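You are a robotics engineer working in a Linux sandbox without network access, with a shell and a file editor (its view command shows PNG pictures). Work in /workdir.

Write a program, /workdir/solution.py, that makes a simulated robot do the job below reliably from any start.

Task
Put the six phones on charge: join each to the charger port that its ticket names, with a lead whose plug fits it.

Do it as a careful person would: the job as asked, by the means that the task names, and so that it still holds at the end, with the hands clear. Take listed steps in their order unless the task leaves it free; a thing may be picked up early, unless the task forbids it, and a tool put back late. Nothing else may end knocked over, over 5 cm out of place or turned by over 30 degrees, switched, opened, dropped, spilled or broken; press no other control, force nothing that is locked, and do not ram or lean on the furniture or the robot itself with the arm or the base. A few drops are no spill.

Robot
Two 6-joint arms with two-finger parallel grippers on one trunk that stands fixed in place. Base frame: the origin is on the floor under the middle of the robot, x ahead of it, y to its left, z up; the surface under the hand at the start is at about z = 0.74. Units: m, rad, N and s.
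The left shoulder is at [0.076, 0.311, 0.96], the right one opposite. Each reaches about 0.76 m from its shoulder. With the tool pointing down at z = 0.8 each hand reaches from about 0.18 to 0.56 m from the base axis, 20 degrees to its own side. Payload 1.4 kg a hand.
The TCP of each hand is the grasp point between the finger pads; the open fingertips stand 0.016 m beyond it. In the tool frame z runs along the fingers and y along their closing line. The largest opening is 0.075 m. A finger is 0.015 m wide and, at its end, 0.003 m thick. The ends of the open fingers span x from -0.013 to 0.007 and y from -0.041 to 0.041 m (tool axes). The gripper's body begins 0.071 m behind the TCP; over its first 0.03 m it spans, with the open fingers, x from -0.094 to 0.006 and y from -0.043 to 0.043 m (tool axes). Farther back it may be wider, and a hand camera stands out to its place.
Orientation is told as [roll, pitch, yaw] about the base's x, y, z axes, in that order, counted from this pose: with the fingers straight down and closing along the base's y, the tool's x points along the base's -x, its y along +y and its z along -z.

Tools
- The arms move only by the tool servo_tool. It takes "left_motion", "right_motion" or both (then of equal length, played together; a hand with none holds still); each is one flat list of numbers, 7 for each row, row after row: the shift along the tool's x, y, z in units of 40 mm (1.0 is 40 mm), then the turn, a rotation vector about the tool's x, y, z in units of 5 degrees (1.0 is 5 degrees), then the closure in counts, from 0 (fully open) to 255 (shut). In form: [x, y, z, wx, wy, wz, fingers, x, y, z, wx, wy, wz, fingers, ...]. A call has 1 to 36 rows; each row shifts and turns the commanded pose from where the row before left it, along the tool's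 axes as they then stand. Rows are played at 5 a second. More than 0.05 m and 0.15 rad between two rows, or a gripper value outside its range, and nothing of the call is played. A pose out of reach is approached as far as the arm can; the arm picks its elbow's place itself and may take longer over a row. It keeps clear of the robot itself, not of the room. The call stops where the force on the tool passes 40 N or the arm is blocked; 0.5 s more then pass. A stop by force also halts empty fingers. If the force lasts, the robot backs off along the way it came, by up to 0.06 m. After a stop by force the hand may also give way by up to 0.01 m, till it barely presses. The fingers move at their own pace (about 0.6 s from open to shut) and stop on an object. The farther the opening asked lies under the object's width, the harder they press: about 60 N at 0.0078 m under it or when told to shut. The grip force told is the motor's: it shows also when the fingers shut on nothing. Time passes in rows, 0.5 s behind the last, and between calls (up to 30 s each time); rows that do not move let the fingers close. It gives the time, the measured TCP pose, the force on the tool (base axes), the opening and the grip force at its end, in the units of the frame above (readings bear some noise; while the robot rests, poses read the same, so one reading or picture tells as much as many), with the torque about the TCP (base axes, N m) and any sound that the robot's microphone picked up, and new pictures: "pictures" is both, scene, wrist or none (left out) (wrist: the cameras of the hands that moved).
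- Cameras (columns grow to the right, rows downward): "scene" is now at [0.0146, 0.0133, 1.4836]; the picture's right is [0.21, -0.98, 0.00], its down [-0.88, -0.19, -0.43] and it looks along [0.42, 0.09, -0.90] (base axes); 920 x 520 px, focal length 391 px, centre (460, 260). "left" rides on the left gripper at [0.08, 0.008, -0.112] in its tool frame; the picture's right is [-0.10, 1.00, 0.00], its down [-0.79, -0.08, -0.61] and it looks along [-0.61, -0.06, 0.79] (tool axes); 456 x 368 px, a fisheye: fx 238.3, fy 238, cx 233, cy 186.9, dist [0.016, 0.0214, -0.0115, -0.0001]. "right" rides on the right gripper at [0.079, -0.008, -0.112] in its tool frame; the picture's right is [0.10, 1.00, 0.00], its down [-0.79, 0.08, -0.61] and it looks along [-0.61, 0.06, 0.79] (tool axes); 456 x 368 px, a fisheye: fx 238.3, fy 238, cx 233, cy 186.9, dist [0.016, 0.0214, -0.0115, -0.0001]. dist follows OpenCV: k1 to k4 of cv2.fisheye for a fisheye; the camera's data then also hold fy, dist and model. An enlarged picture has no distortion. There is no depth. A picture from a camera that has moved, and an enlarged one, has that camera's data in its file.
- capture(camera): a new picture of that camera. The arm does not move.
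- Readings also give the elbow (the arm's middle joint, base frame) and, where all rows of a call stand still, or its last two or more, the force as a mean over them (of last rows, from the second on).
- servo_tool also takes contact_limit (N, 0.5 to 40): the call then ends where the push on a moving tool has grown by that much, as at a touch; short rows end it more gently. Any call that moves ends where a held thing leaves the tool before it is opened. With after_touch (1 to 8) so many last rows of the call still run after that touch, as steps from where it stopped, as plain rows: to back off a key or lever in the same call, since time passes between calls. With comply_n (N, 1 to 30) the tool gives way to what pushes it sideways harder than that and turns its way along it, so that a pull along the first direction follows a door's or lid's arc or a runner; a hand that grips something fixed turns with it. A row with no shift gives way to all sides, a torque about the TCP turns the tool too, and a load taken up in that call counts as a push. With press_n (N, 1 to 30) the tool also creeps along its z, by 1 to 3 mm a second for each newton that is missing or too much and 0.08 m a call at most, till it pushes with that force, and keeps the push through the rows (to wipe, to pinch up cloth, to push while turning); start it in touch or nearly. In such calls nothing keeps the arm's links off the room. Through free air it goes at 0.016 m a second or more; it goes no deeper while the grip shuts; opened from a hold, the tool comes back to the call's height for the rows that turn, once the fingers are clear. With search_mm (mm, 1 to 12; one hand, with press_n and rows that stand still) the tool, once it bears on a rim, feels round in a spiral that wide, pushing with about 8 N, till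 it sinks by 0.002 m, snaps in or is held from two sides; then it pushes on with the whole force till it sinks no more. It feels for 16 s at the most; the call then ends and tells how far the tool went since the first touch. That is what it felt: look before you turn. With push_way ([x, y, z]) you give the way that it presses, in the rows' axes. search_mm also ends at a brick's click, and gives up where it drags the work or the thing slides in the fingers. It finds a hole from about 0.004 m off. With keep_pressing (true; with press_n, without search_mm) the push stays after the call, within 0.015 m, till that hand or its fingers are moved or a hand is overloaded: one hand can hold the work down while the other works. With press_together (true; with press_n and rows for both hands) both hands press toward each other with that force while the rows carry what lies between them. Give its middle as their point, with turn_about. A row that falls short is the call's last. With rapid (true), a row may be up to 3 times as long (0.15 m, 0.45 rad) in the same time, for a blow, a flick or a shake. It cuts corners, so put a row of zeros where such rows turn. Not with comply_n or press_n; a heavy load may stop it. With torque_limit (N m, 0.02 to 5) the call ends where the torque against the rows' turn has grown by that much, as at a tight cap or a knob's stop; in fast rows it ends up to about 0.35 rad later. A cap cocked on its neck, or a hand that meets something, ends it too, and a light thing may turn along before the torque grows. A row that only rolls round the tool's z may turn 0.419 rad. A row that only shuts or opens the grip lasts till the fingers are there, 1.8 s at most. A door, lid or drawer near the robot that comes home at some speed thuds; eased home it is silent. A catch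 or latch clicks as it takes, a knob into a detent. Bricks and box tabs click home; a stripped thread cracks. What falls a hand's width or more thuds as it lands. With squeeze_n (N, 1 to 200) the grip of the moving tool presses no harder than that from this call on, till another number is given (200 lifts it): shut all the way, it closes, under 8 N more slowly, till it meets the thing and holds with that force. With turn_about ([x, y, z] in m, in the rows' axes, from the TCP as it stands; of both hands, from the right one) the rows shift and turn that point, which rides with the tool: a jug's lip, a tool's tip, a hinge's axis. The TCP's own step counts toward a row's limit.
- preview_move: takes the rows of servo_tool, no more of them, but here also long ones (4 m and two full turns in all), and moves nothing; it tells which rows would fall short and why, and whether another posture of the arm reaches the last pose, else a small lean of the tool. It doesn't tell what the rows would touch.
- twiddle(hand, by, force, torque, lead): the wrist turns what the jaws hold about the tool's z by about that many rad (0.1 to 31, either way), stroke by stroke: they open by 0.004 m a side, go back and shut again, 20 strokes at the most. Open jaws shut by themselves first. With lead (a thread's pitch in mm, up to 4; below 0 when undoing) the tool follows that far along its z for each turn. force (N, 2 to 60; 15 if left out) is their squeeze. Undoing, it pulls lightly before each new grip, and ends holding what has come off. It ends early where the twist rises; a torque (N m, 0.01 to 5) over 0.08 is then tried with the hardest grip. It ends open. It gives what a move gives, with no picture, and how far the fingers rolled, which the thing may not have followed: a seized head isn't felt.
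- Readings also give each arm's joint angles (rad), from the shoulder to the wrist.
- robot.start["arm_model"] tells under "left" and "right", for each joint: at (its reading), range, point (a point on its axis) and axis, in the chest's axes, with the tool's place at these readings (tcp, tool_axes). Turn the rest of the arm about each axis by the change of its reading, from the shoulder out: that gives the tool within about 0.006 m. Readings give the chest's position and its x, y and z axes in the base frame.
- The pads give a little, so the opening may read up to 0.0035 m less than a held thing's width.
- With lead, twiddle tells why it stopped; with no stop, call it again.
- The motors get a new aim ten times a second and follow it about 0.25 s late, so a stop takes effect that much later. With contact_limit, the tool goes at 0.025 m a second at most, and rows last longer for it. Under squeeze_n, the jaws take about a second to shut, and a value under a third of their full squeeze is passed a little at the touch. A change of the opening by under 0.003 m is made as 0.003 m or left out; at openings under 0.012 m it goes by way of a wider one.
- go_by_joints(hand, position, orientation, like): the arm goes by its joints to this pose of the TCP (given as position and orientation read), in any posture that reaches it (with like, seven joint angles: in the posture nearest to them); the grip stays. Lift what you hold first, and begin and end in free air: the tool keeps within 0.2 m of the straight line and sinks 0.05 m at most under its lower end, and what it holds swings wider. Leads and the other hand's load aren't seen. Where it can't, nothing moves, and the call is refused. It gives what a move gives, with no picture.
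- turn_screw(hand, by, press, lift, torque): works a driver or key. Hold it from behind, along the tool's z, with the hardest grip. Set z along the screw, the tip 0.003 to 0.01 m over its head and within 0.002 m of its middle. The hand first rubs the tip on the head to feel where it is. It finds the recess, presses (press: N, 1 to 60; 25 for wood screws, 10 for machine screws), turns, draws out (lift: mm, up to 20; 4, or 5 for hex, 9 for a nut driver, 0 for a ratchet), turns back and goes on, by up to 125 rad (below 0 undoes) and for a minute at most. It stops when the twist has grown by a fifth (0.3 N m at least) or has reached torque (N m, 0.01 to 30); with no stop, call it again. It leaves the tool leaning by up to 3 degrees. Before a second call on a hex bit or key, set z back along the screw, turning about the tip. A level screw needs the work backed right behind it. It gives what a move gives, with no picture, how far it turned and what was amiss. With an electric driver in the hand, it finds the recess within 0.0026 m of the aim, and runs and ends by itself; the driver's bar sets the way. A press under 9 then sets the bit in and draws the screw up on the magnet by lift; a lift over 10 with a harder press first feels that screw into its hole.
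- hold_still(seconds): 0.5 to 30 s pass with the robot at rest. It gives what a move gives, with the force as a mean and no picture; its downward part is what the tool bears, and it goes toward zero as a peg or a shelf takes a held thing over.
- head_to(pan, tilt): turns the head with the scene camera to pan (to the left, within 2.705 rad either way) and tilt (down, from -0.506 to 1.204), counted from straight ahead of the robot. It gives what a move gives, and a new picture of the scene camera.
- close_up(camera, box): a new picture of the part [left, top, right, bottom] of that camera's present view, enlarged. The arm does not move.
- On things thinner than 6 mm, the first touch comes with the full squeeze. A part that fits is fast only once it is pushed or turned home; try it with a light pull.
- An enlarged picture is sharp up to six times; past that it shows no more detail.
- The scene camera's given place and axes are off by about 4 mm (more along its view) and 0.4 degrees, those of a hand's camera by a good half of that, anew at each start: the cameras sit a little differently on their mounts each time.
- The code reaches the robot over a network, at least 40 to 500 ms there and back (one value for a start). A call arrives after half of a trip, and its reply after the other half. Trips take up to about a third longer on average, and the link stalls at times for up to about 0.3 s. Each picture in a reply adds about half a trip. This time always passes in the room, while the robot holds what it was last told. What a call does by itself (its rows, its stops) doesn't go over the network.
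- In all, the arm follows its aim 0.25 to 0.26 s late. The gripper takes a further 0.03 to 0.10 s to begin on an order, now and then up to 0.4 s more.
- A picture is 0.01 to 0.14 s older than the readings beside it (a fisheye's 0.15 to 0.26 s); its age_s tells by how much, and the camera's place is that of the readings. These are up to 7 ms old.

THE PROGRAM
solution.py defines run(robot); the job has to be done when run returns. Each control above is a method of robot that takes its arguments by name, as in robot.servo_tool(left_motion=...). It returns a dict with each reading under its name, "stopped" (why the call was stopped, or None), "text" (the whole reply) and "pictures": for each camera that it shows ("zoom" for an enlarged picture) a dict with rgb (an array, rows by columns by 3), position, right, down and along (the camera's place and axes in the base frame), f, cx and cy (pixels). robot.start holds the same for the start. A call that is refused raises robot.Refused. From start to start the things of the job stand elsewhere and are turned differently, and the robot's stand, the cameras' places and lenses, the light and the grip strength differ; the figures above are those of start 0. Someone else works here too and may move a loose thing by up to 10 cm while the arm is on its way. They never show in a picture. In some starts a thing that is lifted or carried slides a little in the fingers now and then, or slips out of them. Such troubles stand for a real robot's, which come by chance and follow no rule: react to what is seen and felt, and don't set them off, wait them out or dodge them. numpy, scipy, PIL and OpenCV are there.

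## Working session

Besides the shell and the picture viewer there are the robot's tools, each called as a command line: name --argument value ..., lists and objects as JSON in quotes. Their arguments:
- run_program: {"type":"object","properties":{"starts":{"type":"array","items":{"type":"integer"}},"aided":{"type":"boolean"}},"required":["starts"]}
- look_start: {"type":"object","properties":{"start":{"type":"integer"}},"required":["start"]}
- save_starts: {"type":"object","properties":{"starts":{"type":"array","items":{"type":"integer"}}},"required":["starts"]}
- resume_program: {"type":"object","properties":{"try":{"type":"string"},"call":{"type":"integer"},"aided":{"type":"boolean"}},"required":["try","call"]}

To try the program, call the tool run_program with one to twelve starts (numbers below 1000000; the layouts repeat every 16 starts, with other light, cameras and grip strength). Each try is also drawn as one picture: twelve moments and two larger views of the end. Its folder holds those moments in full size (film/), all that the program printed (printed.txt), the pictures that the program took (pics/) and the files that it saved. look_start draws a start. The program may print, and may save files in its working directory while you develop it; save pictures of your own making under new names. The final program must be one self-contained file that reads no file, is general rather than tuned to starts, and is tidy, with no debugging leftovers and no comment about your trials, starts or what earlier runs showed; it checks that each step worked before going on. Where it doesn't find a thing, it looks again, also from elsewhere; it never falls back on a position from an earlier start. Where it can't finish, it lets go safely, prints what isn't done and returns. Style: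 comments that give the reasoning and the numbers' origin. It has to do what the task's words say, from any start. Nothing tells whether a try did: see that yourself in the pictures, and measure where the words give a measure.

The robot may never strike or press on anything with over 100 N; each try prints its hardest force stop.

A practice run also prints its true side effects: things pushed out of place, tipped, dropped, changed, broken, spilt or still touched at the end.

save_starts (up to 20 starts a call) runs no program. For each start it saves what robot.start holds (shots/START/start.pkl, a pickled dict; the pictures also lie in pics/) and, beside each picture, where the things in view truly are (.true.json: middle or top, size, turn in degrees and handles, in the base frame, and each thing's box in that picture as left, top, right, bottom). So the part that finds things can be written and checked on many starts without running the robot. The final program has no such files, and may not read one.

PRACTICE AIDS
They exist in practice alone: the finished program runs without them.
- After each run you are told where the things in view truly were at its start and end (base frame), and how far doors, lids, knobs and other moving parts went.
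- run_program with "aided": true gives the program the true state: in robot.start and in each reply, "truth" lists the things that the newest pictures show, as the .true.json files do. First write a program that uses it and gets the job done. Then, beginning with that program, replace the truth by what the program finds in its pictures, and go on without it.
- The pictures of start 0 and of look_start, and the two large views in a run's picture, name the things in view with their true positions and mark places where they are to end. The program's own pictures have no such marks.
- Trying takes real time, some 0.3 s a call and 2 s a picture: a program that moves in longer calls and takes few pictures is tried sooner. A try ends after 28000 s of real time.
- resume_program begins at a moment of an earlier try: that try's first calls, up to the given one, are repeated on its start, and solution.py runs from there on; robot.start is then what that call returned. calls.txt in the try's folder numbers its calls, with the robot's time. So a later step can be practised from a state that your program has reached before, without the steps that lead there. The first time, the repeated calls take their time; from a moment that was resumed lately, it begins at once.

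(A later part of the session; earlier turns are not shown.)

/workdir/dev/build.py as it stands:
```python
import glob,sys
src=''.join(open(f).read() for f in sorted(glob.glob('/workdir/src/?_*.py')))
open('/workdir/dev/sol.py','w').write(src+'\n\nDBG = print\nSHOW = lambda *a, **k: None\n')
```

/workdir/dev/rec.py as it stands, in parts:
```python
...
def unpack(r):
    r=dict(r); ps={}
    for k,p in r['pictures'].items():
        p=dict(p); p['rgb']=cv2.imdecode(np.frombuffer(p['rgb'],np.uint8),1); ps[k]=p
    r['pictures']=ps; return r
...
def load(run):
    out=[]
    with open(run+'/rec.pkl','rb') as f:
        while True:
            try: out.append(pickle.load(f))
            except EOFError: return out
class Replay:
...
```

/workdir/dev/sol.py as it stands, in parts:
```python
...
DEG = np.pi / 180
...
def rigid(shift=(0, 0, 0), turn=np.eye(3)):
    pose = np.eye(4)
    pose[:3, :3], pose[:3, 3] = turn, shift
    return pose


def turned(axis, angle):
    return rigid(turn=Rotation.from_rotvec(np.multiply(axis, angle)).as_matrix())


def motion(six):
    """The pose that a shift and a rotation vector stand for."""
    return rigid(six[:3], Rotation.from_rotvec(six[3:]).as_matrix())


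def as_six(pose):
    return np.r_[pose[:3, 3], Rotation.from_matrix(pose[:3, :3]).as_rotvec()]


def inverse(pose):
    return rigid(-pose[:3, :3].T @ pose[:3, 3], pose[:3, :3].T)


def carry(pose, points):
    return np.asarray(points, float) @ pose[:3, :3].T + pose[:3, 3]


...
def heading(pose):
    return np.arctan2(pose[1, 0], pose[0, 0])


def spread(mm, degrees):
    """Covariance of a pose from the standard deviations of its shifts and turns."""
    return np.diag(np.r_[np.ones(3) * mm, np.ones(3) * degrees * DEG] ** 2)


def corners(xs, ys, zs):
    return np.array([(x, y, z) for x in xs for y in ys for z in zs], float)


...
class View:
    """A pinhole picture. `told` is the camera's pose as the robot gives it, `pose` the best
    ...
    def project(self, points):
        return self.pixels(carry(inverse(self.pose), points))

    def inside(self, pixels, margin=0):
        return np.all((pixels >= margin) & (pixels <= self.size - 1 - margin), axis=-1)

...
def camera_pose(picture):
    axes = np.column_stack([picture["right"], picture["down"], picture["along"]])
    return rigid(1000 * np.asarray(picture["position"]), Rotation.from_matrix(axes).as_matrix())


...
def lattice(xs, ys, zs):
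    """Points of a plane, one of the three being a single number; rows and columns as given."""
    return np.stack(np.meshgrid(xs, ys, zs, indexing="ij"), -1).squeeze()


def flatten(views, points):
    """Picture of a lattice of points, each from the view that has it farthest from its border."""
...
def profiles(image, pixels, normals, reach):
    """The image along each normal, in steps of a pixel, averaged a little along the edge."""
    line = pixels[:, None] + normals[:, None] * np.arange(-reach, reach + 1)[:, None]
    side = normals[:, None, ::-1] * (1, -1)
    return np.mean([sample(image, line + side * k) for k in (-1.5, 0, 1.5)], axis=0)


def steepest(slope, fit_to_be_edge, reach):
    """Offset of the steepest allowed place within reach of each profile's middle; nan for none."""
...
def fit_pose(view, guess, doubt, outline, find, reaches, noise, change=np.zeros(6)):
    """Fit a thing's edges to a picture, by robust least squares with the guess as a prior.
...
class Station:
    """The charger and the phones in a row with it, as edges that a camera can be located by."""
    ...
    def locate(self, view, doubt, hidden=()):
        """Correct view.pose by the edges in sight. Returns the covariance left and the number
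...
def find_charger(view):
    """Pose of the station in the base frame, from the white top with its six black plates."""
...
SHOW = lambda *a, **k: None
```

run_program --starts '[1,6]'

```text
start 1: the program ran to its end; ended at 11 s after 10 calls; force stops 0; side effects: none; picture: runs/013_start1/film.png
truly, at the start (base frame, m): white lead middle [0.309, 0.044, 0.742]; white wide plug middle [0.45, 0.021, 0.744], turned -108.0 degrees; white small plug middle [0.438, -0.019, 0.744], turned -108.0 degrees; black lead middle [0.308, 0.218, 0.742]; black wide plug middle [0.422, 0.305, 0.745], turned -64.0 degrees; black pin plug middle [0.446, 0.27, 0.744], turned -62.0 degrees; yellow lead middle [0.32, -0.236, 0.743]; yellow wide plug middle [0.461, -0.241, 0.744], turned -98.0 degrees; yellow small plug middle [0.458, -0.283, 0.744], turned -100.0 degrees; teal lead middle [0.297, 0.246, 0.743]; teal wide plug middle [0.438, 0.21, 0.745], turned -115.0 degrees; teal small plug middle [0.417, 0.169, 0.744], turned -111.0 degrees; pink lead middle [0.365, 0.107, 0.743]; pink wide plug middle [0.494, 0.176, 0.744], turned -94.0 degrees; pink small plug middle [0.492, 0.134, 0.744], turned -94.0 degrees; brown lead middle [0.295, -0.193, 0.742]
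truly, at the end (base frame, m): white lead middle [0.309, 0.044, 0.742]; white wide plug middle [0.45, 0.021, 0.744], turned -108.0 degrees; white small plug middle [0.438, -0.019, 0.744], turned -108.0 degrees; black lead middle [0.308, 0.218, 0.742]; black wide plug middle [0.422, 0.305, 0.745], turned -64.0 degrees; black pin plug middle [0.446, 0.27, 0.744], turned -62.0 degrees; yellow lead middle [0.32, -0.236, 0.743]; yellow wide plug middle [0.461, -0.241, 0.744], turned -98.0 degrees; yellow small plug middle [0.458, -0.283, 0.744], turned -100.0 degrees; teal lead middle [0.297, 0.246, 0.743]; teal wide plug middle [0.438, 0.21, 0.745], turned -115.0 degrees; teal small plug middle [0.417, 0.169, 0.744], turned -111.0 degrees; pink lead middle [0.365, 0.107, 0.743]; pink wide plug middle [0.494, 0.176, 0.744], turned -94.0 degrees; pink small plug middle [0.492, 0.134, 0.744], turned -94.0 degrees; brown lead middle [0.295, -0.193, 0.742]
port 1 {'small': (0.85, array([61., 30.])), 'pin': (0.47, array([47., 30.]))}
port 2 {'small': (0.51, array([49., 30.])), 'pin': (0.82, array([60., 30.]))}
port 3 {'small': (0.84, array([60., 30.])), 'pin': (0.48, array([74., 30.]))}
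port 4 {'small': (0.91, array([61., 31.])), 'pin': (0.5, array([47., 31.]))}
port 5 {'small': (0.92, array([61., 31.])), 'pin': (0.51, array([75., 31.]))}
port 6 {'small': (0.32, array([48., 30.])), 'pin': (0.71, array([61., 30.]))}
tickets [2 4 6 1 5 3] [0.99 0.98 0.99 1.   0.99 0.99] [0.66 0.67 0.78 0.66 0.78 0.76]
True
[535.18  21.53 739.88] [0.05 0.01 0.11]
[('small', np.float64(340.2)), ('pin', np.float64(252.0)), ('small', np.float64(166.0)), ('small', np.float64(-165.8)), ('small', np.float64(-253.8)), ('pin', np.float64(-341.8))]
[[  51.52   84.37   54.47   50.47   53.46   82.25]
 [ 340.12  252.04  166.07 -165.9  -253.89 -341.79]
 [  36.8    36.8    36.8    36.8    36.8    36.8 ]]

start 6: the program ran to its end; ended at 7 s after 10 calls; force stops 0; side effects: none; picture: runs/013_start6/film.png
truly, at the start (base frame, m): white lead middle [0.354, -0.001, 0.743]; white wide plug middle [0.491, -0.037, 0.744], turned -112.0 degrees; white small plug middle [0.478, -0.077, 0.744], turned -113.0 degrees; black lead middle [0.359, 0.327, 0.742]; black wide plug middle [0.495, 0.371, 0.744], turned -80.0 degrees; black pin plug middle [0.507, 0.33, 0.744], turned -80.0 degrees; yellow lead middle [0.278, -0.307, 0.742]; yellow wide plug middle [0.396, -0.226, 0.744], turned -64.0 degrees; yellow small plug middle [0.415, -0.263, 0.744], turned -64.0 degrees; teal lead middle [0.362, 0.175, 0.742]; teal wide plug middle [0.488, 0.185, 0.744], turned -66.0 degrees; teal small plug middle [0.506, 0.147, 0.744], turned -67.0 degrees; pink lead middle [0.332, 0.044, 0.743]; pink wide plug middle [0.45, 0.126, 0.744], turned -66.0 degrees; pink small plug middle [0.468, 0.088, 0.744], turned -64.0 degrees; brown lead middle [0.324, -0.142, 0.742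]
truly, at the end (base frame, m): white lead middle [0.354, -0.001, 0.743]; white wide plug middle [0.491, -0.037, 0.744], turned -112.0 degrees; white small plug middle [0.478, -0.077, 0.744], turned -113.0 degrees; black lead middle [0.359, 0.327, 0.742]; black wide plug middle [0.495, 0.371, 0.744], turned -80.0 degrees; black pin plug middle [0.507, 0.33, 0.744], turned -80.0 degrees; yellow lead middle [0.278, -0.307, 0.742]; yellow wide plug middle [0.396, -0.226, 0.744], turned -64.0 degrees; yellow small plug middle [0.415, -0.263, 0.744], turned -64.0 degrees; teal lead middle [0.362, 0.175, 0.742]; teal wide plug middle [0.488, 0.185, 0.744], turned -66.0 degrees; teal small plug middle [0.506, 0.147, 0.744], turned -67.0 degrees; pink lead middle [0.332, 0.044, 0.743]; pink wide plug middle [0.45, 0.126, 0.744], turned -66.0 degrees; pink small plug middle [0.468, 0.088, 0.744], turned -64.0 degrees; brown lead middle [0.324, -0.142, 0.742]
port 1 {'small': (0.79, array([61., 29.])), 'pin': (0.46, array([75., 29.]))}
port 2 {'small': (0.52, array([48., 29.])), 'pin': (0.86, array([60., 29.]))}
port 3 {'small': (0.77, array([59., 30.])), 'pin': (0.46, array([73., 30.]))}
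port 4 {'small': (0.87, array([60., 31.])), 'pin': (0.49, array([46., 31.]))}
port 5 {'small': (0.9, array([61., 30.])), 'pin': (0.52, array([75., 30.]))}
port 6 {'small': (0.26, array([47., 30.])), 'pin': (0.66, array([61., 31.]))}
tickets [2 4 6 1 5 3] [0.98 0.98 0.99 0.99 0.99 0.99] [0.66 0.69 0.78 0.61 0.78 0.77]
True
[538.61  24.87 740.39] [ 0.23  0.02 -0.14]
[('small', np.float64(340.4)), ('pin', np.float64(252.2)), ('small', np.float64(166.0)), ('small', np.float64(-165.8)), ('small', np.float64(-253.6)), ('pin', np.float64(-341.3))]
[[  51.5    84.6    54.57   50.57   53.54   82.43]
 [ 340.44  252.35  166.19 -165.79 -253.65 -341.4 ]
 [  36.8    36.8    36.8    36.8    36.8    36.8 ]]
```

```bash
cd /workdir; cat > dev/t3.py <<'E'
import sys; sys.path.insert(0,'/workdir/dev')
from sol import *
from rec import *
np.set_printoptions(precision=2,suppress=True,linewidth=200)
col={}
for s in (1,2,6,7,12):
    log=[unpack(l[2]) for l in load(f'runs/012_start{s}')]
    vs=[View(l['pictures']['zoom']) for l in log if 'zoom' in l['pictures']]
    T=find_charger(View(log[3]['pictures']['scene']))
    for v in vs: v.pose=inverse(T)@v.told
    Station().locate(vs[1],spread(6,(.5,.5,2)))
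    for v in vs: v.pose=vs[1].pose@inverse(vs[1].told)@v.told
    plan=lattice(np.arange(-15,-260,-1.),np.arange(420,-420,-1.),6)
    im=flatten(vs,plan); mat=np.median(im.reshape(-1,3),0)
    bg=cv2.resize(cv2.medianBlur(im[::4,::4].astype(np.uint8),25),im.shape[1::-1]).astype(np.float32)
    d=np.linalg.norm(np.log((im+5)/(bg+5)),axis=2)
    m=cv2.morphologyEx((d>0.35).astype(np.uint8),cv2.MORPH_OPEN,cv2.getStructuringElement(cv2.MORPH_ELLIPSE,(7,7)))
    lab,n=ndimage.label(cv2.erode(m,np.ones((3,3))))
    print(s,'mat',mat,'range',(bg.mean(2).min()/mat.mean()).round(2),(bg.mean(2).max()/mat.mean()).round(2))
    out=[]
    for k in sorted(range(1,n+1),key=lambda k:-plan[lab==k][:,1].mean()):
        if (lab==k).sum()>150: out.append(str((np.median(im[lab==k],0)/mat).round(2)))
    print('   ',' '.join(out))
    if s==1: cv2.imwrite('v/a.png',np.vstack([im,np.dstack([np.clip(d*400,0,255)]*3)])[...,::-1])
E
python3 dev/t3.py
```

```text
1 mat [102.75 105.91 105.58] range 0.81 1.09
    [0.51 0.49 0.48] [0.5  0.48 0.47] [0.41 0.61 0.61] [0.5  0.99 0.97] [0.46 0.68 0.69] [1.81 1.02 1.25] [0.53 1.14 1.11] [1.76 0.99 1.21] [2.02 1.94 1.83] [2.02 1.94 1.83] [0.96 0.71 0.53] [0.82 0.69 0.51] [0.93 0.78 0.42] [1.7  1.4  0.43] [1.69 1.4  0.42]
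2 mat [138.79 135.19 133.06] range 0.78 1.09
    [0.38 0.37 0.37] [0.47 0.45 0.45] [0.5  0.48 0.47] [0.51 1.16 1.12] [0.51 1.12 1.08] [1.67 0.98 1.18] [1.72 1.03 1.23] [1.81 1.79 1.71] [1.82 1.79 1.72] [0.9  0.69 0.51] [0.72 0.62 0.49] [1.34 1.12 0.45] [1.56 1.3  0.44]
6 mat [167.   161.62 160.88] range 0.8 1.08
    [0.48 0.45 0.45] [0.47 0.45 0.45] [0.51 1.18 1.14] [0.49 1.14 1.11] [1.53 1.02 1.22] [1.53 1.04 1.24] [1.53 1.58 1.58] [1.53 1.58 1.58] [0.96 0.7  0.51] [0.85 0.67 0.51] [1.5  1.31 0.49] [1.48 1.28 0.46]
7 mat [147.15 147.35 151.44] range 0.78 1.09
    [0.5  0.47 0.46] [0.5  0.48 0.48] [0.5  1.18 1.14] [0.47 1.12 1.08] [1.72 1.02 1.22] [0.5  0.84 0.84] [0.51 0.78 0.79] [1.72 1.01 1.21] [0.53 0.76 0.77] [1.73 1.73 1.68] [1.73 1.73 1.68] [0.99 0.72 0.54] [0.74 0.64 0.47] [0.77 0.66 0.5 ] [1.71 1.47 0.49] [0.88 0.76 0.45] [1.66 1.39 0.45]
12 mat [128.51 130.82 128.8 ] range 0.8 1.07
    [0.48 0.46 0.45] [0.46 0.44 0.44] [0.46 0.7  0.7 ] [0.49 1.12 1.09] [0.5  1.09 1.06] [1.7  0.98 1.19] [1.76 1.03 1.24] [1.84 1.78 1.71] [0.89 0.7  0.53] [1.8  1.75 1.67] [0.85 0.68 0.53] [1.73 1.45 0.44] [1.64 1.37 0.43][ WARN:0@2.125] global loadsave.cpp:1063 imwrite_ Unsupported depth image for selected encoder is fallbacked to CV_8U.
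```

```bash
cd /workdir; cat > src/d_plugs.py <<'E'


# ---------------------------------------------------------------- plugs and leads

class Shape:
    """A kind of plug. Its frame has the origin in the middle of the body's front face, which
    rests on the port when the plug is home, x along the metal tip and y across the flats."""

    def __init__(self, length, width, height, radius, tip, tip_width, tip_height):
        self.length, self.width, self.height, self.tip = length, width, height, tip
        self.middle = np.array([-length / 2, 0, 0])
        self.body = np.vstack([self.ring(x, width - 2 * bevel, height - 2 * bevel, radius - bevel)
                               for x, bevel in ((0, 0.5), (-0.5, 0), (0.5 - length, 0), (-length, 0.5))])
        self.metal = np.vstack([self.ring(x, tip_width, tip_height * taper, 0.5) for x, taper in
                                ((0, 1), (tip - 3, 1), (tip, 0.5))])
        self.sleeve = np.vstack([self.ring(-length, 5.5, 5.5, 2.75), self.ring(-length - 14, 3.5, 3.5, 1.75)])

    @staticmethod
    def ring(x, width, height, radius):
        """A cross-section with rounded corners."""
        angles = (np.arange(24) + 0.5) * np.pi / 12
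        way = np.c_[np.cos(angles), np.sin(angles)]
        return np.c_[np.full(24, x), np.sign(way) * (width / 2 - radius, height / 2 - radius) + way * radius]


SHAPES = {  # measured from pictures
    "wide": Shape(27.0, 16.0, 9.0, 2.7, 10.0, 12.0, 4.5),
    "small": Shape(23.0, 12.0, 7.5, 2.7, 7.0, 8.3, 2.8),
    "pin": Shape(26.0, 8.0, 8.0, 4.0, 12.0, 3.5, 3.5),
}

# The leads' colours as multiples of the mat's, which takes out the light and the camera's cast.
COLOURS = {
    "black": (0.48, 0.46, 0.45), "white": (1.80, 1.78, 1.72), "teal": (0.50, 1.14, 1.10),
    "pink": (1.72, 1.02, 1.22), "brown": (0.97, 0.71, 0.53), "yellow": (1.70, 1.42, 0.45),
}
OPPONENTS = np.array([1, -0.5 + 0.866j, -0.5 - 0.866j])  # rgb to a plane with grey at 0 and hue as angle


def ramp(value, low, high):
    return np.clip((value - low) / (high - low), 0, 1)


def likeness(rgb, colour):
    """How much pixels, given as multiples of the mat's colour, look like a lead (0 to 1)."""
    light = rgb.mean(-1)
    tint = rgb @ OPPONENTS / (light + 0.1)
    if colour == "black":
        return ramp(light, 0.72, 0.58) * ramp(np.abs(tint), 0.35, 0.22)
    if colour == "white":
        return ramp(light, 1.15, 1.35) * ramp(np.abs(tint), 0.3, 0.2)
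    own = np.array(COLOURS[colour])
    tint = tint / (own @ OPPONENTS / (own.mean() + 0.1))
    return ramp(np.abs(tint), 0.3, 0.6) * ramp(np.abs(np.angle(tint)), 17 * DEG, 10 * DEG)


def contrast(rgb, colour):
    """A sum of the channels that is high on a lead; being linear, it keeps blurred edges in place."""
    if colour in ("black", "white"):
        return rgb.mean(-1) * (1 if colour == "white" else -1)
    own = np.array(COLOURS[colour]) @ OPPONENTS
    return (rgb @ OPPONENTS / own).real


def silhouette(view, pose, points):
    """Samples half a millimetre apart on the outline of a convex solid: the points, in the
    solid's frame, and their outward normals in the picture."""
    seen = carry(pose, points)
    pixels = view.pixels(seen)
    hull = cv2.convexHull(pixels.astype(np.float32), returnPoints=False).ravel()
    hull = np.r_[hull, hull[0]]
    sides = np.diff(pixels[hull], axis=0)
    way = np.r_[0, np.cumsum(np.linalg.norm(sides, axis=1))]
    at = np.arange(0, way[-1], 0.5 * view.f / seen[0, 2])
    normals = sides[np.searchsorted(way, at, "right") - 1][:, ::-1] * (1, -1)
    samples = np.column_stack([np.interp(at, way, points[hull, k]) for k in range(3)])
    return samples, normals / np.linalg.norm(normals, axis=1, keepdims=True)


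def fit_plug(view, mat, colour, kind, guess, doubt, reaches):
    """Fit a plug's body to its outline; poses are in the station frame. Returns the pose, its
    covariance and the share of the outline that agrees."""
    rgb = view.rgb / mat

    def outline(pose):
        points, normals = silhouette(view, pose, SHAPES[kind].body)
        keep = view.inside(view.pixels(carry(pose, points)), 3)
        return points[keep], normals[keep], None

    def find(pixels, normals, _, reach):
        line = profiles(rgb, pixels, normals, reach + 4)
        slope = -ndimage.gaussian_filter1d(contrast(line, colour), 1.0, order=1)
        inner, outer = np.roll(line, 3, 1), np.roll(line, -3, 1)
        if colour == "white":  # the hand's shadow dims it to the mat's grey, so ask only for no tint
            fits = (inner.mean(-1) > 0.6) & (np.abs(inner @ OPPONENTS) < 0.25 * inner.mean(-1))
        elif colour == "black":
            fits = likeness(inner, colour) > 0.5
        else:
            fits = (likeness(inner, colour) > 0.4) & (contrast(outer, colour) < 0.6 * contrast(inner, colour))
        return steepest(slope, fits & (slope > 0.015), reach)

    in_camera = inverse(view.pose) @ guess
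    change, left, points, agree = fit_pose(view, in_camera, doubt, outline, find, reaches, 0.5)
    SHOW('plug', view, guess @ motion(change), points, agree)
    return guess @ motion(change), left, agree.mean() if len(agree) else 0.0


def template(kind, yaw):
    """What a plug that lies on the mat looks like in a plan of 1 mm cells, about its body's middle:
    the lead's colour on the body and the sleeve, and none in a band around the body."""
    shape = SHAPES[kind]
    x, y, _ = np.moveaxis(carry(turned(Z, -yaw), lattice(np.arange(-36, 37), np.arange(-36, 37), 0)), -1, 0)
    beyond = np.maximum(np.abs(x) - shape.length / 2 - 1, np.abs(y) - shape.width / 2)
    body = beyond < -0.5
    sleeve = (x < -shape.length / 2 - 3) & (x > -shape.length / 2 - 19) & (np.abs(y) < 1.6)
    band = (beyond > 2) & (beyond < 5) & ((x > 0) | (np.abs(y) > 4.5))
    return (0.8 * body / body.sum() + 0.2 * sleeve / sleeve.sum() - 1.2 * band / band.sum()).astype(np.float32)


def plug_candidates(mask, kind):
    """Places in a plan where the body of such a plug may lie: (score, row, column, yaw), best first."""
    thick = cv2.distanceTransform((cv2.blur(mask, (3, 3)) > 0.5).astype(np.uint8), cv2.DIST_L2, 5) > 2.9
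    padded, found = np.pad(mask, 50), []
    yaws = np.arange(-180, 180, 7.5) * DEG
    templates = [template(kind, yaw) for yaw in yaws]
    for rows, columns in ndimage.find_objects(ndimage.label(ndimage.binary_dilation(thick, iterations=3))[0]):
        window = padded[rows.start + 10:rows.stop + 90, columns.start + 10:columns.stop + 90]
        score = np.array([cv2.matchTemplate(window, pattern, cv2.TM_CCORR) for pattern in templates])
        top = score.max(0)
        for row, column in zip(*np.nonzero((top == ndimage.maximum_filter(top, 13)) & (top > 0.35))):
            found.append((top[row, column], rows.start + row - 4, columns.start + column - 4,
                          yaws[score[:, row, column].argmax()]))
    return sorted(found, reverse=True)
E
python3 dev/build.py
cat > dev/t4.py <<'E'
import sys,time; sys.path.insert(0,'/workdir/dev')
from sol import *
import sol
from rec import *
np.set_printoptions(precision=2,suppress=True,linewidth=200)
tiles=[]
def show(tag,view,pose,pts,agree):
    uv=view.project(carry(pose,pts)); c=uv.mean(0); h=int(30*view.f/900); k=200/(2*h)
    M=np.array([[k,0,100-k*c[0]],[0,k,100-k*c[1]]]); im=cv2.warpAffine(view.rgb,M,(200,200),flags=cv2.INTER_CUBIC).clip(0,255).astype(np.uint8)
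    for p,a in zip(uv@M[:,:2].T+M[:,2],agree): im[int(round(p[1])),int(round(p[0]))]=(0,255,0) if a else (255,0,0)
    tiles.append(im)
sol.SHOW=show
masks=[]
for run in ('013_start1','013_start6','012_start7','012_start12'):
    log=[unpack(l[2]) for l in load(f'runs/{run}')]
    vs=[View(l['pictures']['zoom']) for l in log if 'zoom' in l['pictures']]
    T=find_charger(View(log[3]['pictures']['scene']))
    for v in vs: v.pose=inverse(T)@v.told
    c=vs[1] if len(vs)==3 else vs[0]
    Station().locate(c,spread(6,(.5,.5,2))); C=c.pose@inverse(c.told)
    vs=vs[-3:]
    for v in vs: v.pose=C@v.told
    plan=lattice(np.arange(-260,-10,1.),np.arange(-420,420,1.),5)
    im=flatten(vs,plan); mat=np.median(im[im.sum(2)>0],0); t=time.time(); mm=np.zeros(im.shape)
    for col in COLOURS:
        m=likeness(im/mat,col).astype(np.float32); m[im.sum(2)==0]=0; mm+=m[...,None]*np.array(COLOURS[col])*135
        cs={k:plug_candidates(m,k) for k in SHAPES}
        out=''
        for k in ('wide','pin' if col in('black','brown') else 'small'):
            sc,r,cc,yaw=cs[k][0]; sh=SHAPES[k]
            g=rigid(plan[r,cc]*(1,1,0)+Z*sh.height/2)@turned(Z,yaw)@rigid(-sh.middle)
            v=max(vs,key=lambda v:-abs(v.project(g[:3,3])[0]-460))
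            p,cov,sh_=fit_plug(v,mat,col,k,g,spread((3,3,.5),(3,2,6)),(3,2,1,1))
            out+=' %s %.2f %s %.0f'%(k,sh_,carry(inverse(C)@p,[(sh.tip-sh.length)/2,0,0]).round(0),heading(p)/DEG-90)
        print(col,{k:[round(float(x[0]),2) for x in v[:3]] for k,v in cs.items()},out)
    print(time.time()-t); masks.append(mm[::-1,::-1])
A=np.vstack([np.hstack(tiles[i:i+12][0::2]+tiles[i:i+12][1::2][:3]) for i in range(0,48,12)])
B=np.vstack([np.hstack(masks[:2]),np.hstack(masks[2:])]).clip(0,255).astype(np.uint8); B=np.pad(B,((0,0),(0,120),(0,0)))
cv2.imwrite('v/a.png',np.vstack([A,B])[...,::-1])
E
python3 dev/t4.py
```

```text
black {'wide': [0.9, 0.72, 0.43], 'small': [0.89, 0.6, 0.55], 'pin': [0.95, 0.67, 0.59]}  wide 0.95 [417. 306. 744.] -63 pin 0.92 [439. 270. 744.] -62
white {'wide': [0.96, 0.82], 'small': [0.97, 0.83], 'pin': [0.88, 0.54, 0.5]}  wide 0.95 [445.  22. 744.] -108 small 0.93 [433. -18. 743.] -108
teal {'wide': [0.97, 0.89], 'small': [1.0, 0.65, 0.49], 'pin': [0.78, 0.61, 0.54]}  wide 0.93 [433. 211. 745.] -116 small 0.91 [412. 170. 744.] -111
pink {'wide': [0.99, 0.92], 'small': [1.0, 0.7, 0.58], 'pin': [0.85, 0.85, 0.66]}  wide 0.94 [489. 177. 744.] -94 small 0.93 [487. 135. 744.] -94
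brown {'wide': [0.97, 0.69], 'small': [0.89, 0.74], 'pin': [0.99, 0.55, 0.52]}  wide 0.94 [ 418. -129.  744.] -71 pin 0.57 [ 435. -167.  744.] -74
yellow {'wide': [0.99, 0.88], 'small': [0.99, 0.75, 0.6], 'pin': [0.78, 0.66, 0.56]}  wide 0.94 [ 457. -239.  744.] -97 small 0.93 [ 454. -281.  743.] -100
1.6038644313812256
black {'wide': [0.81, 0.79, 0.75], 'small': [0.89, 0.57, 0.57], 'pin': [0.87, 0.87, 0.86]}  wide 0.94 [494. 375. 746.] -81 pin 0.46 [513. 336. 746.] -83
white {'wide': [0.99, 0.79], 'small': [0.99, 0.94], 'pin': [0.92, 0.59, 0.51]}  wide 0.79 [489. -32. 745.] -111 small 0.94 [476. -72. 744.] -113
teal {'wide': [0.99, 0.83], 'small': [0.99, 0.88], 'pin': [0.9, 0.67, 0.55]}  wide 0.93 [487. 190. 745.] -66 small 0.91 [505. 152. 744.] -66
pink {'wide': [1.0, 0.87], 'small': [0.98, 0.81], 'pin': [0.81, 0.67, 0.55]}  wide 0.93 [449. 131. 745.] -66 small 0.88 [467.  93. 744.] -63
brown {'wide': [1.0, 0.67, 0.67], 'small': [0.88, 0.86, 0.86], 'pin': [1.0, 0.55, 0.53]}  wide 0.94 [ 464. -115.  744.] -90 pin 0.77 [ 466. -157.  744.] -91
yellow {'wide': [0.98, 0.9], 'small': [0.98, 0.67, 0.49], 'pin': [0.7, 0.61, 0.55]}  wide 0.88 [ 394. -219.  744.] -64 small 0.88 [ 413. -257.  743.] -64
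1.8057975769042969
black {'wide': [0.91, 0.68], 'small': [0.83, 0.64, 0.58], 'pin': [0.93, 0.54, 0.54]}  wide 0.96 [410. 335. 746.] -63 pin 0.94 [431. 298. 746.] -62
white {'wide': [0.98, 0.81], 'small': [0.97, 0.88], 'pin': [0.86, 0.62, 0.58]}  wide 0.90 [452.   8. 748.] -118 small 0.93 [430. -27. 746.] -124
teal {'wide': [1.0, 0.87], 'small': [1.0, 0.86], 'pin': [0.9, 0.56, 0.53]}  wide 0.93 [483. 189. 747.] -67 small 0.92 [501. 152. 747.] -67
pink {'wide': [0.98, 0.89, 0.44], 'small': [1.0, 0.73, 0.61], 'pin': [0.82, 0.69, 0.68]}  wide 0.94 [443. 148. 747.] -79 small 0.92 [451. 107. 746.] -78
brown {'wide': [1.0, 0.69], 'small': [0.9, 0.83], 'pin': [0.98, 0.56, 0.55]}  wide 0.94 [ 423. -122.  746.] -75 pin 0.85 [ 444. -158.  746.] -70
yellow {'wide': [0.99, 0.87], 'small': [0.99, 0.8], 'pin': [0.82, 0.67, 0.55]}  wide 0.94 [ 455. -205.  747.] -112 small 0.91 [ 434. -245.  746.] -108
1.613999843597412
black {'wide': [0.89, 0.71, 0.37], 'small': [0.89, 0.56, 0.55], 'pin': [0.94, 0.55, 0.55]}  wide 0.95 [462. 338. 741.] -77 pin 0.94 [477. 299. 740.] -75
white {'wide': [0.98, 0.79], 'small': [0.98, 0.9], 'pin': [0.89, 0.59, 0.51]}  wide 0.87 [507. -91. 739.] -72 small 0.84 [ 521. -130.  739.] -73
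teal {'wide': [1.0, 0.88], 'small': [1.0, 0.7, 0.55], 'pin': [0.8, 0.64, 0.56]}  wide 0.93 [479. 217. 740.] -105 small 0.92 [470. 176. 740.] -104
pink {'wide': [1.0, 0.91, 0.4], 'small': [1.0, 0.76, 0.59], 'pin': [0.83, 0.69, 0.67]}  wide 0.93 [488. 124. 740.] -93 small 0.92 [487.  82. 739.] -94
brown {'wide': [0.95, 0.63], 'small': [0.84, 0.81, 0.68], 'pin': [0.99, 0.58, 0.51]}  wide 0.91 [ 428. -112.  739.] -119 pin 0.91 [ 410. -150.  739.] -119
yellow {'wide': [1.0, 0.93], 'small': [0.99, 0.61, 0.51], 'pin': [0.69, 0.64, 0.59]}  wide 0.94 [ 490. -187.  739.] -64 small 0.93 [ 508. -225.  739.] -66
2.1598968505859375
```

View /workdir/v/a.png

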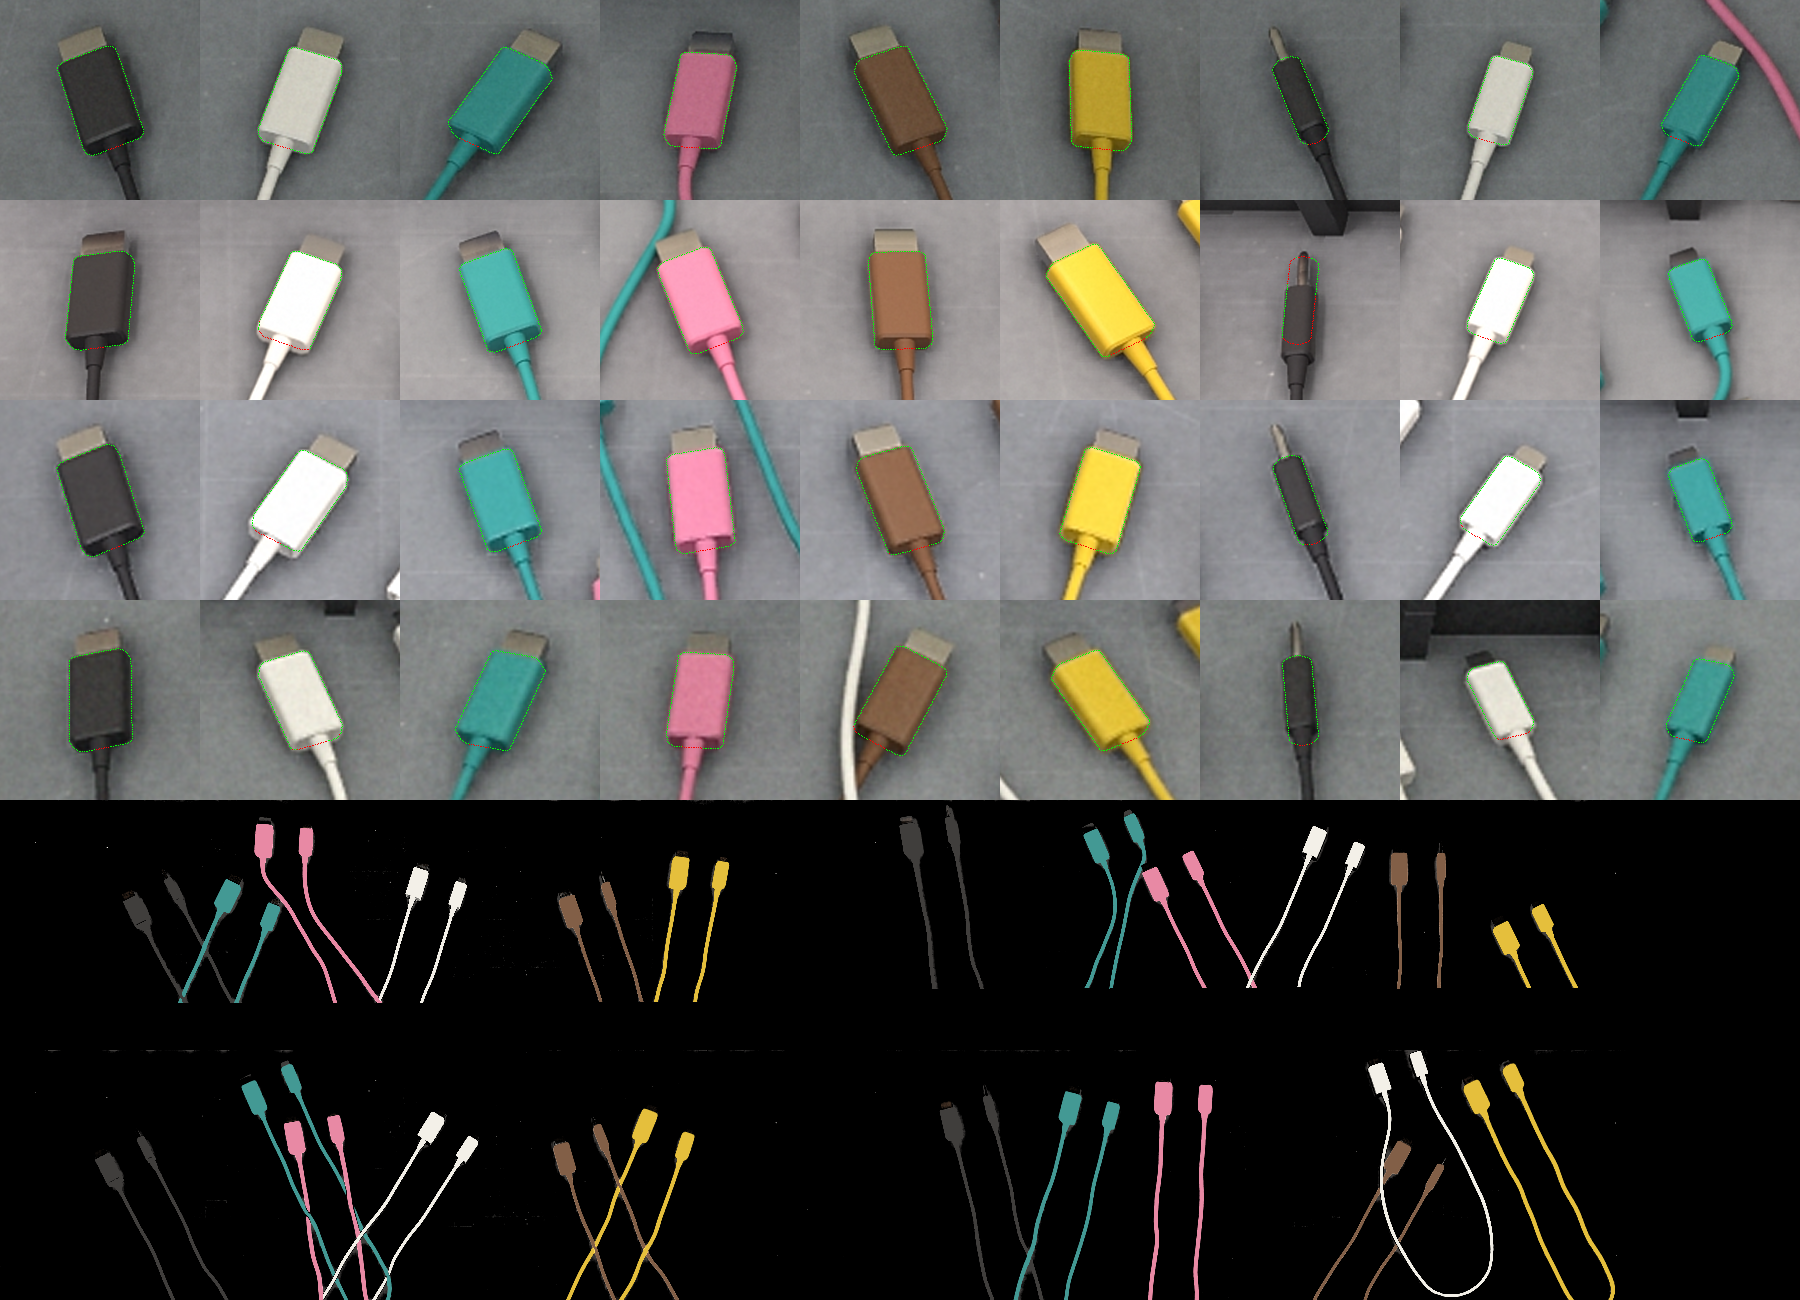

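```bash
cd /workdir; cat > src/e_arm.py <<'E'


# ---------------------------------------------------------------- the arms

JOINTS = [0, 1, 3, 4, 5, 6]  # the third entry of the readings is no joint
FINGERS_DOWN = np.diag([-1.0, 1, -1])
# How far friction and sag leave each joint behind its command, going up and going down (rad).
LAG_UP = np.array([0.0065, 0.019, 0.011, 0.017, 0.012, 0.009])
LAG_DOWN = np.array([0.005, 0.027, 0.014, 0.014, 0.012, 0.008])
STIFFNESS = 1000 * np.array([80, 80, 80, 10, 10, 10.0])  # of the joints' servos, measured (N mm/rad)
FULL_OPENING = 75.0
# What sets the true hand off the read one: the joints' zeros and scales, their play, the arm's foot
# and the camera's mount. The spreads add up to the millimetres and degrees that the task states.
ZERO, SCALE, PLAY, FOOT, MOUNT = (slice(k, k + 6) for k in range(0, 30, 6))
ERROR_SPREAD = np.r_[np.array([0.6, 0.9, 0.9, 2.2, 2.0, 3.0]) * DEG, [0.01] * 6, [0.002] * 3, [0.003] * 3,
                     [7.0] * 3, [0.6 * DEG] * 3, [2.3] * 3, [0.25 * DEG] * 3]
MIDDLE_POSTURE = np.array([0, 0.9, 1.6, 0.5, 1.57, 0])


def hand_pose(point, yaw, tilt):
    """A tool pose with the fingers tilted forward from straight down, then turned about the vertical."""
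    return rigid(point) @ turned(Z, yaw) @ turned(Y, -tilt) @ rigid(turn=FINGERS_DOWN)


class Chain:
    """An arm's kinematics in the base frame, as its readings have them."""

    def __init__(self, start, side):
        model = start["arm_model"][side]
        chest = rigid(1000 * np.array(start["chest position"]),
                      Rotation.from_matrix(np.transpose(start["chest axes"])).as_matrix())
        axes = np.array(model["axis"])[JOINTS] @ chest[:3, :3].T
        self.axes = axes / np.linalg.norm(axes, axis=1, keepdims=True)
        self.points = carry(chest, 1000 * np.array(model["point"])[JOINTS])
        self.rest = np.array(model["at"])[JOINTS]
        self.limits = np.array(model["range"])[JOINTS]
        self.tool = chest @ rigid(1000 * np.array(model["tcp"]),
                                  Rotation.from_matrix(np.transpose(model["tool_axes"])).as_matrix())

    def forward(self, joints):
        """The tool's pose and its Jacobian."""
        pose, axes, points = np.eye(4), [], []
        turns = Rotation.from_rotvec(self.axes * (joints - self.rest)[:, None]).as_matrix()
        for axis, point, turn in zip(self.axes, self.points, turns):
            axes.append(pose[:3, :3] @ axis)
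            points.append(carry(pose, point))
            pose = pose @ rigid(point - turn @ point, turn)
        pose = pose @ self.tool
        return pose, np.vstack([np.cross(axes, pose[:3, 3] - np.array(points)).T, np.transpose(axes)])

    def solve(self, goal, joints):
        """The joints nearest to the given ones that put the tool at the goal, or None."""
        for _ in range(25):
            pose, jacobian = self.forward(joints)
            error = np.r_[goal[:3, 3] - pose[:3, 3], as_six(goal @ inverse(pose))[3:]]
            step = np.linalg.lstsq(jacobian, error, rcond=None)[0]
            if np.abs(step).max() < 1e-6:
                return joints
            joints = np.clip(joints + step * min(1, 0.4 / np.abs(step).max()), *self.limits.T)
        return None


class Arm:
    """One arm, moved in the station frame. A Kalman filter learns from every picture of the station
    how the true hand differs from the read one; moves lead the goal by the joints' known lag."""

    def __init__(self, robot, side):
        self.robot, self.side = robot, side
        self.sign = 1 if side == "left" else -1
        self.chain = Chain(robot.start, side)
        self.foot = np.eye(4)  # the base frame in the station frame
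        self.errors, self.doubt = np.zeros(30), np.diag(ERROR_SPREAD ** 2)
        self.joints = self.chain.rest
        self.read(robot.start)
        self.command = self.reading
        self.closure = 0.0
        self.lens = robot.start["pictures"][side]
        self.mount = inverse(self.reading) @ camera_pose(self.lens)

    def read(self, reply):
        turn = Rotation.from_euler("xyz", reply[self.side + "_orientation"]).as_matrix() @ FINGERS_DOWN
        self.reading = rigid(1000 * np.array(reply[self.side + "_position"]), turn)
        self.opening = 1000 * reply[self.side + "_grip_width"]
        rounded = np.array(reply[self.side + "_joint angles"])[JOINTS]
        joints = self.chain.solve(self.reading, rounded)  # the pose is told more finely than the angles
        joints = rounded if joints is None else joints
        # What a picture showed of a joint's play fades as that joint moves on.
        fade = np.ones(30)
        fade[PLAY] = np.exp(-np.abs(joints - self.joints) / 0.015)
        self.errors = self.errors * fade
        self.doubt = self.doubt * np.outer(fade, fade) + np.diag((1 - fade ** 2) * ERROR_SPREAD ** 2)
        self.joints = joints

    def true_pose(self, errors):
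        joints = self.joints + errors[ZERO] + errors[PLAY] + errors[SCALE] * (self.joints - MIDDLE_POSTURE)
        return motion(errors[FOOT]) @ self.foot @ self.chain.forward(joints)[0]

    @property
    def pose(self):
        return self.true_pose(self.errors)

    def joints_for(self, goal, near=None):
        """The readings at which the true tool is at a goal, or None if it is out of reach."""
        errors = self.errors
        joints = self.chain.solve(inverse(motion(errors[FOOT]) @ self.foot) @ goal,
                                  MIDDLE_POSTURE if near is None else near)
        if joints is None:
            return None
        return (joints - errors[ZERO] - errors[PLAY] + errors[SCALE] * MIDDLE_POSTURE) / (1 + errors[SCALE])
E
python3 dev/build.py
cat > dev/t5.py <<'E'
import sys,time; sys.path.insert(0,'/workdir/dev')
from sol import *
from rec import *
np.set_printoptions(precision=2,suppress=True,linewidth=200)
r=Replay('runs/013_start1'); A=Arm(r,'left'); A.foot=rigid((-540,-22,-740)); print(A.chain.limits.T)
for tilt in (25,30,35,40):
  for y in (340,166,85,17,-17,-51,-85):
    T=hand_pose((-21,y,41),0,tilt*DEG); q=A.joints_for(T)
    if q is not None:
        p,J=A.chain.forward(q); tau=J.T@np.r_[15,0,0,np.cross([30,0,-11],[15,0,0])]
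        print(tilt,y,q,'dq15',tau/STIFFNESS,'cmd',as_six(A.chain.forward(q+tau/STIFFNESS)[0]@inverse(p))[3:]/DEG,A.chain.forward(q+tau/STIFFNESS)[0][:3,3]-p[:3,3])
for yaw in (-90,-60,-30,0,30,60,90):
  print('yaw',yaw)
  for x in (-35,-80,-130,-200):
    print('   ',x,''.join('#' if (q:=A.joints_for(hand_pose((x,y,12),yaw*DEG,30*DEG))) is not None and q[2]<2.85 and np.all(abs(q-A.chain.limits.T).min(0)>0.08) else ('|' if y==0 else '.') for y in range(440,-260,-20)))
E
python3 dev/t5.py
```

```text
[[-2.58 -1.54  0.03 -1.54  0.03 -2.06]
 [ 3.02  2.06  3.05  1.54  3.11  2.06]]
25 340 [-0.14  0.72  1.69  0.3   1.51 -0.13] dq15 [ 0.01 -0.04 -0.07 -0.37 -0.04  0.  ] cmd [  2.16 -27.17  -1.91] [108.55   3.11  83.45]
25 166 [0.26 0.75 1.63 0.34 1.68 0.23] dq15 [-0.02 -0.03 -0.07 -0.36  0.06  0.  ] cmd [ -3.68 -26.45   3.39] [106.86  -4.7   81.13]
25 85 [0.42 0.84 1.45 0.45 1.75 0.39] dq15 [-0.04 -0.03 -0.06 -0.34  0.1   0.  ] cmd [ -5.39 -24.76   5.47] [103.26  -4.34  75.39]
25 17 [0.55 0.97 1.2  0.59 1.79 0.5 ] dq15 [-0.05 -0.03 -0.05 -0.32  0.13  0.  ] cmd [ -6.07 -23.16   6.91] [100.6   -0.69  69.36]
25 -17 [0.6  1.06 1.02 0.69 1.81 0.56] dq15 [-0.06 -0.03 -0.05 -0.31  0.14  0.  ] cmd [ -6.16 -22.36   7.52] [99.64  2.3  66.  ]
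25 -51 [0.65 1.19 0.77 0.83 1.83 0.61] dq15 [-0.06 -0.03 -0.04 -0.3   0.15  0.  ] cmd [ -6.1  -21.56   8.06] [98.84  6.14 62.21]
30 340 [-0.15  0.67  1.81  0.15  1.5  -0.13] dq15 [ 0.01 -0.04 -0.07 -0.36 -0.03  0.  ] cmd [  2.38 -26.68  -2.  ] [103.54   3.13  89.47]
30 166 [0.26 0.7  1.75 0.18 1.7  0.23] dq15 [-0.02 -0.03 -0.07 -0.35  0.06  0.  ] cmd [ -4.04 -25.89   3.54] [101.83  -4.71  86.87]
30 85 [0.44 0.79 1.57 0.29 1.78 0.38] dq15 [-0.04 -0.03 -0.06 -0.33  0.1   0.  ] cmd [ -5.88 -24.07   5.73] [98.25 -4.21 80.52]
30 17 [0.56 0.91 1.34 0.43 1.84 0.5 ] dq15 [-0.05 -0.03 -0.06 -0.31  0.13  0.  ] cmd [ -6.57 -22.39   7.22] [95.78 -0.42 74.08]
30 -17 [0.62 0.99 1.18 0.53 1.87 0.55] dq15 [-0.06 -0.03 -0.05 -0.3   0.14  0.  ] cmd [ -6.67 -21.58   7.86] [95.02  2.59 70.64]
30 -51 [0.67 1.1  0.98 0.64 1.89 0.6 ] dq15 [-0.06 -0.03 -0.05 -0.29  0.15  0.  ] cmd [ -6.61 -20.8    8.43] [94.61  6.34 67.02]
30 -85 [0.72 1.25 0.68 0.81 1.91 0.65] dq15 [-0.07 -0.03 -0.04 -0.28  0.16  0.  ] cmd [ -6.39 -20.02   8.93] [94.34 10.97 62.82]
35 340 [-0.15  0.63  1.92 -0.01  1.48 -0.13] dq15 [ 0.01 -0.04 -0.07 -0.35 -0.03  0.  ] cmd [  2.6  -26.01  -2.04] [97.6   3.09 94.03]
35 166 [0.27 0.66 1.86 0.03 1.73 0.23] dq15 [-0.02 -0.03 -0.07 -0.34  0.06  0.  ] cmd [ -4.4  -25.15   3.63] [95.87 -4.59 91.14]
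35 85 [0.45 0.75 1.69 0.14 1.82 0.38] dq15 [-0.04 -0.03 -0.06 -0.32  0.1   0.  ] cmd [ -6.35 -23.19   5.87] [92.36 -3.88 84.21]
35 17 [0.58 0.86 1.47 0.28 1.89 0.49] dq15 [-0.05 -0.03 -0.06 -0.3   0.12  0.  ] cmd [ -7.06 -21.43   7.42] [90.07  0.1  77.37]
35 -17 [0.64 0.94 1.32 0.37 1.92 0.54] dq15 [-0.06 -0.03 -0.05 -0.29  0.13  0.  ] cmd [ -7.14 -20.61   8.09] [89.48  3.19 73.84]
35 -51 [0.69 1.03 1.14 0.48 1.94 0.59] dq15 [-0.06 -0.03 -0.05 -0.27  0.14  0.  ] cmd [ -7.07 -19.83   8.68] [89.33  6.94 70.23]
35 -85 [0.74 1.15 0.9  0.61 1.97 0.64] dq15 [-0.07 -0.03 -0.04 -0.26  0.15  0.  ] cmd [ -6.87 -19.09   9.2 ] [89.56 11.39 66.42]
40 340 [-0.16  0.6   2.02 -0.18  1.47 -0.12] dq15 [ 0.01 -0.04 -0.08 -0.33 -0.03  0.  ] cmd [  2.8  -25.18  -2.04] [90.94  2.99 97.03]
40 166 [ 0.28  0.63  1.96 -0.13  1.75  0.22] dq15 [-0.02 -0.03 -0.07 -0.32  0.05  0.  ] cmd [ -4.73 -24.24   3.64] [89.23 -4.37 93.87]
40 85 [ 0.46  0.72  1.79 -0.01  1.86  0.37] dq15 [-0.04 -0.03 -0.07 -0.3   0.09  0.  ] cmd [ -6.79 -22.14   5.91] [85.79 -3.39 86.4 ]
40 17 [0.6  0.83 1.58 0.13 1.94 0.48] dq15 [-0.05 -0.03 -0.06 -0.28  0.12  0.  ] cmd [ -7.5  -20.31   7.5 ] [83.71  0.84 79.22]
40 -17 [0.65 0.9  1.44 0.22 1.97 0.53] dq15 [-0.06 -0.03 -0.05 -0.27  0.13  0.  ] cmd [ -7.57 -19.46   8.18] [83.29  4.02 75.6 ]
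40 -51 [0.71 0.98 1.27 0.32 2.   0.58] dq15 [-0.06 -0.03 -0.05 -0.26  0.14  0.  ] cmd [ -7.49 -18.68   8.79] [83.35  7.82 71.99]
40 -85 [0.76 1.08 1.07 0.44 2.03 0.63] dq15 [-0.07 -0.03 -0.04 -0.25  0.15  0.  ] cmd [ -7.28 -17.97   9.34] [83.89 12.22 68.33]
yaw -90
    -35 ...#########################.......
    -80 ...############################....
    -130 ....#############################..
    -200 ......#############################
yaw -60
    -35 ##############################.....
    -80 ################################...
    -130 ##################################.
    -200 ###################################
yaw -30
    -35 ##############################.....
    -80 ################################...
    -130 ##################################.
    -200 ###################################
yaw 0
    -35 ############################.......
    -80 ##############################.....
    -130 ################################...
    -200 ##################################.
yaw 30
    -35 ##########################.........
    -80 ############################.......
    -130 #############################......
    -200 ###############################....
yaw 60
    -35 #######################............
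    -80 #########################..........
    -130 ###########################........
    -200 ######################|............
yaw 90
    -35 ###############.......|............
    -80 ##############........|............
    -130 #############.........|............
    -200 ############..........|............
```

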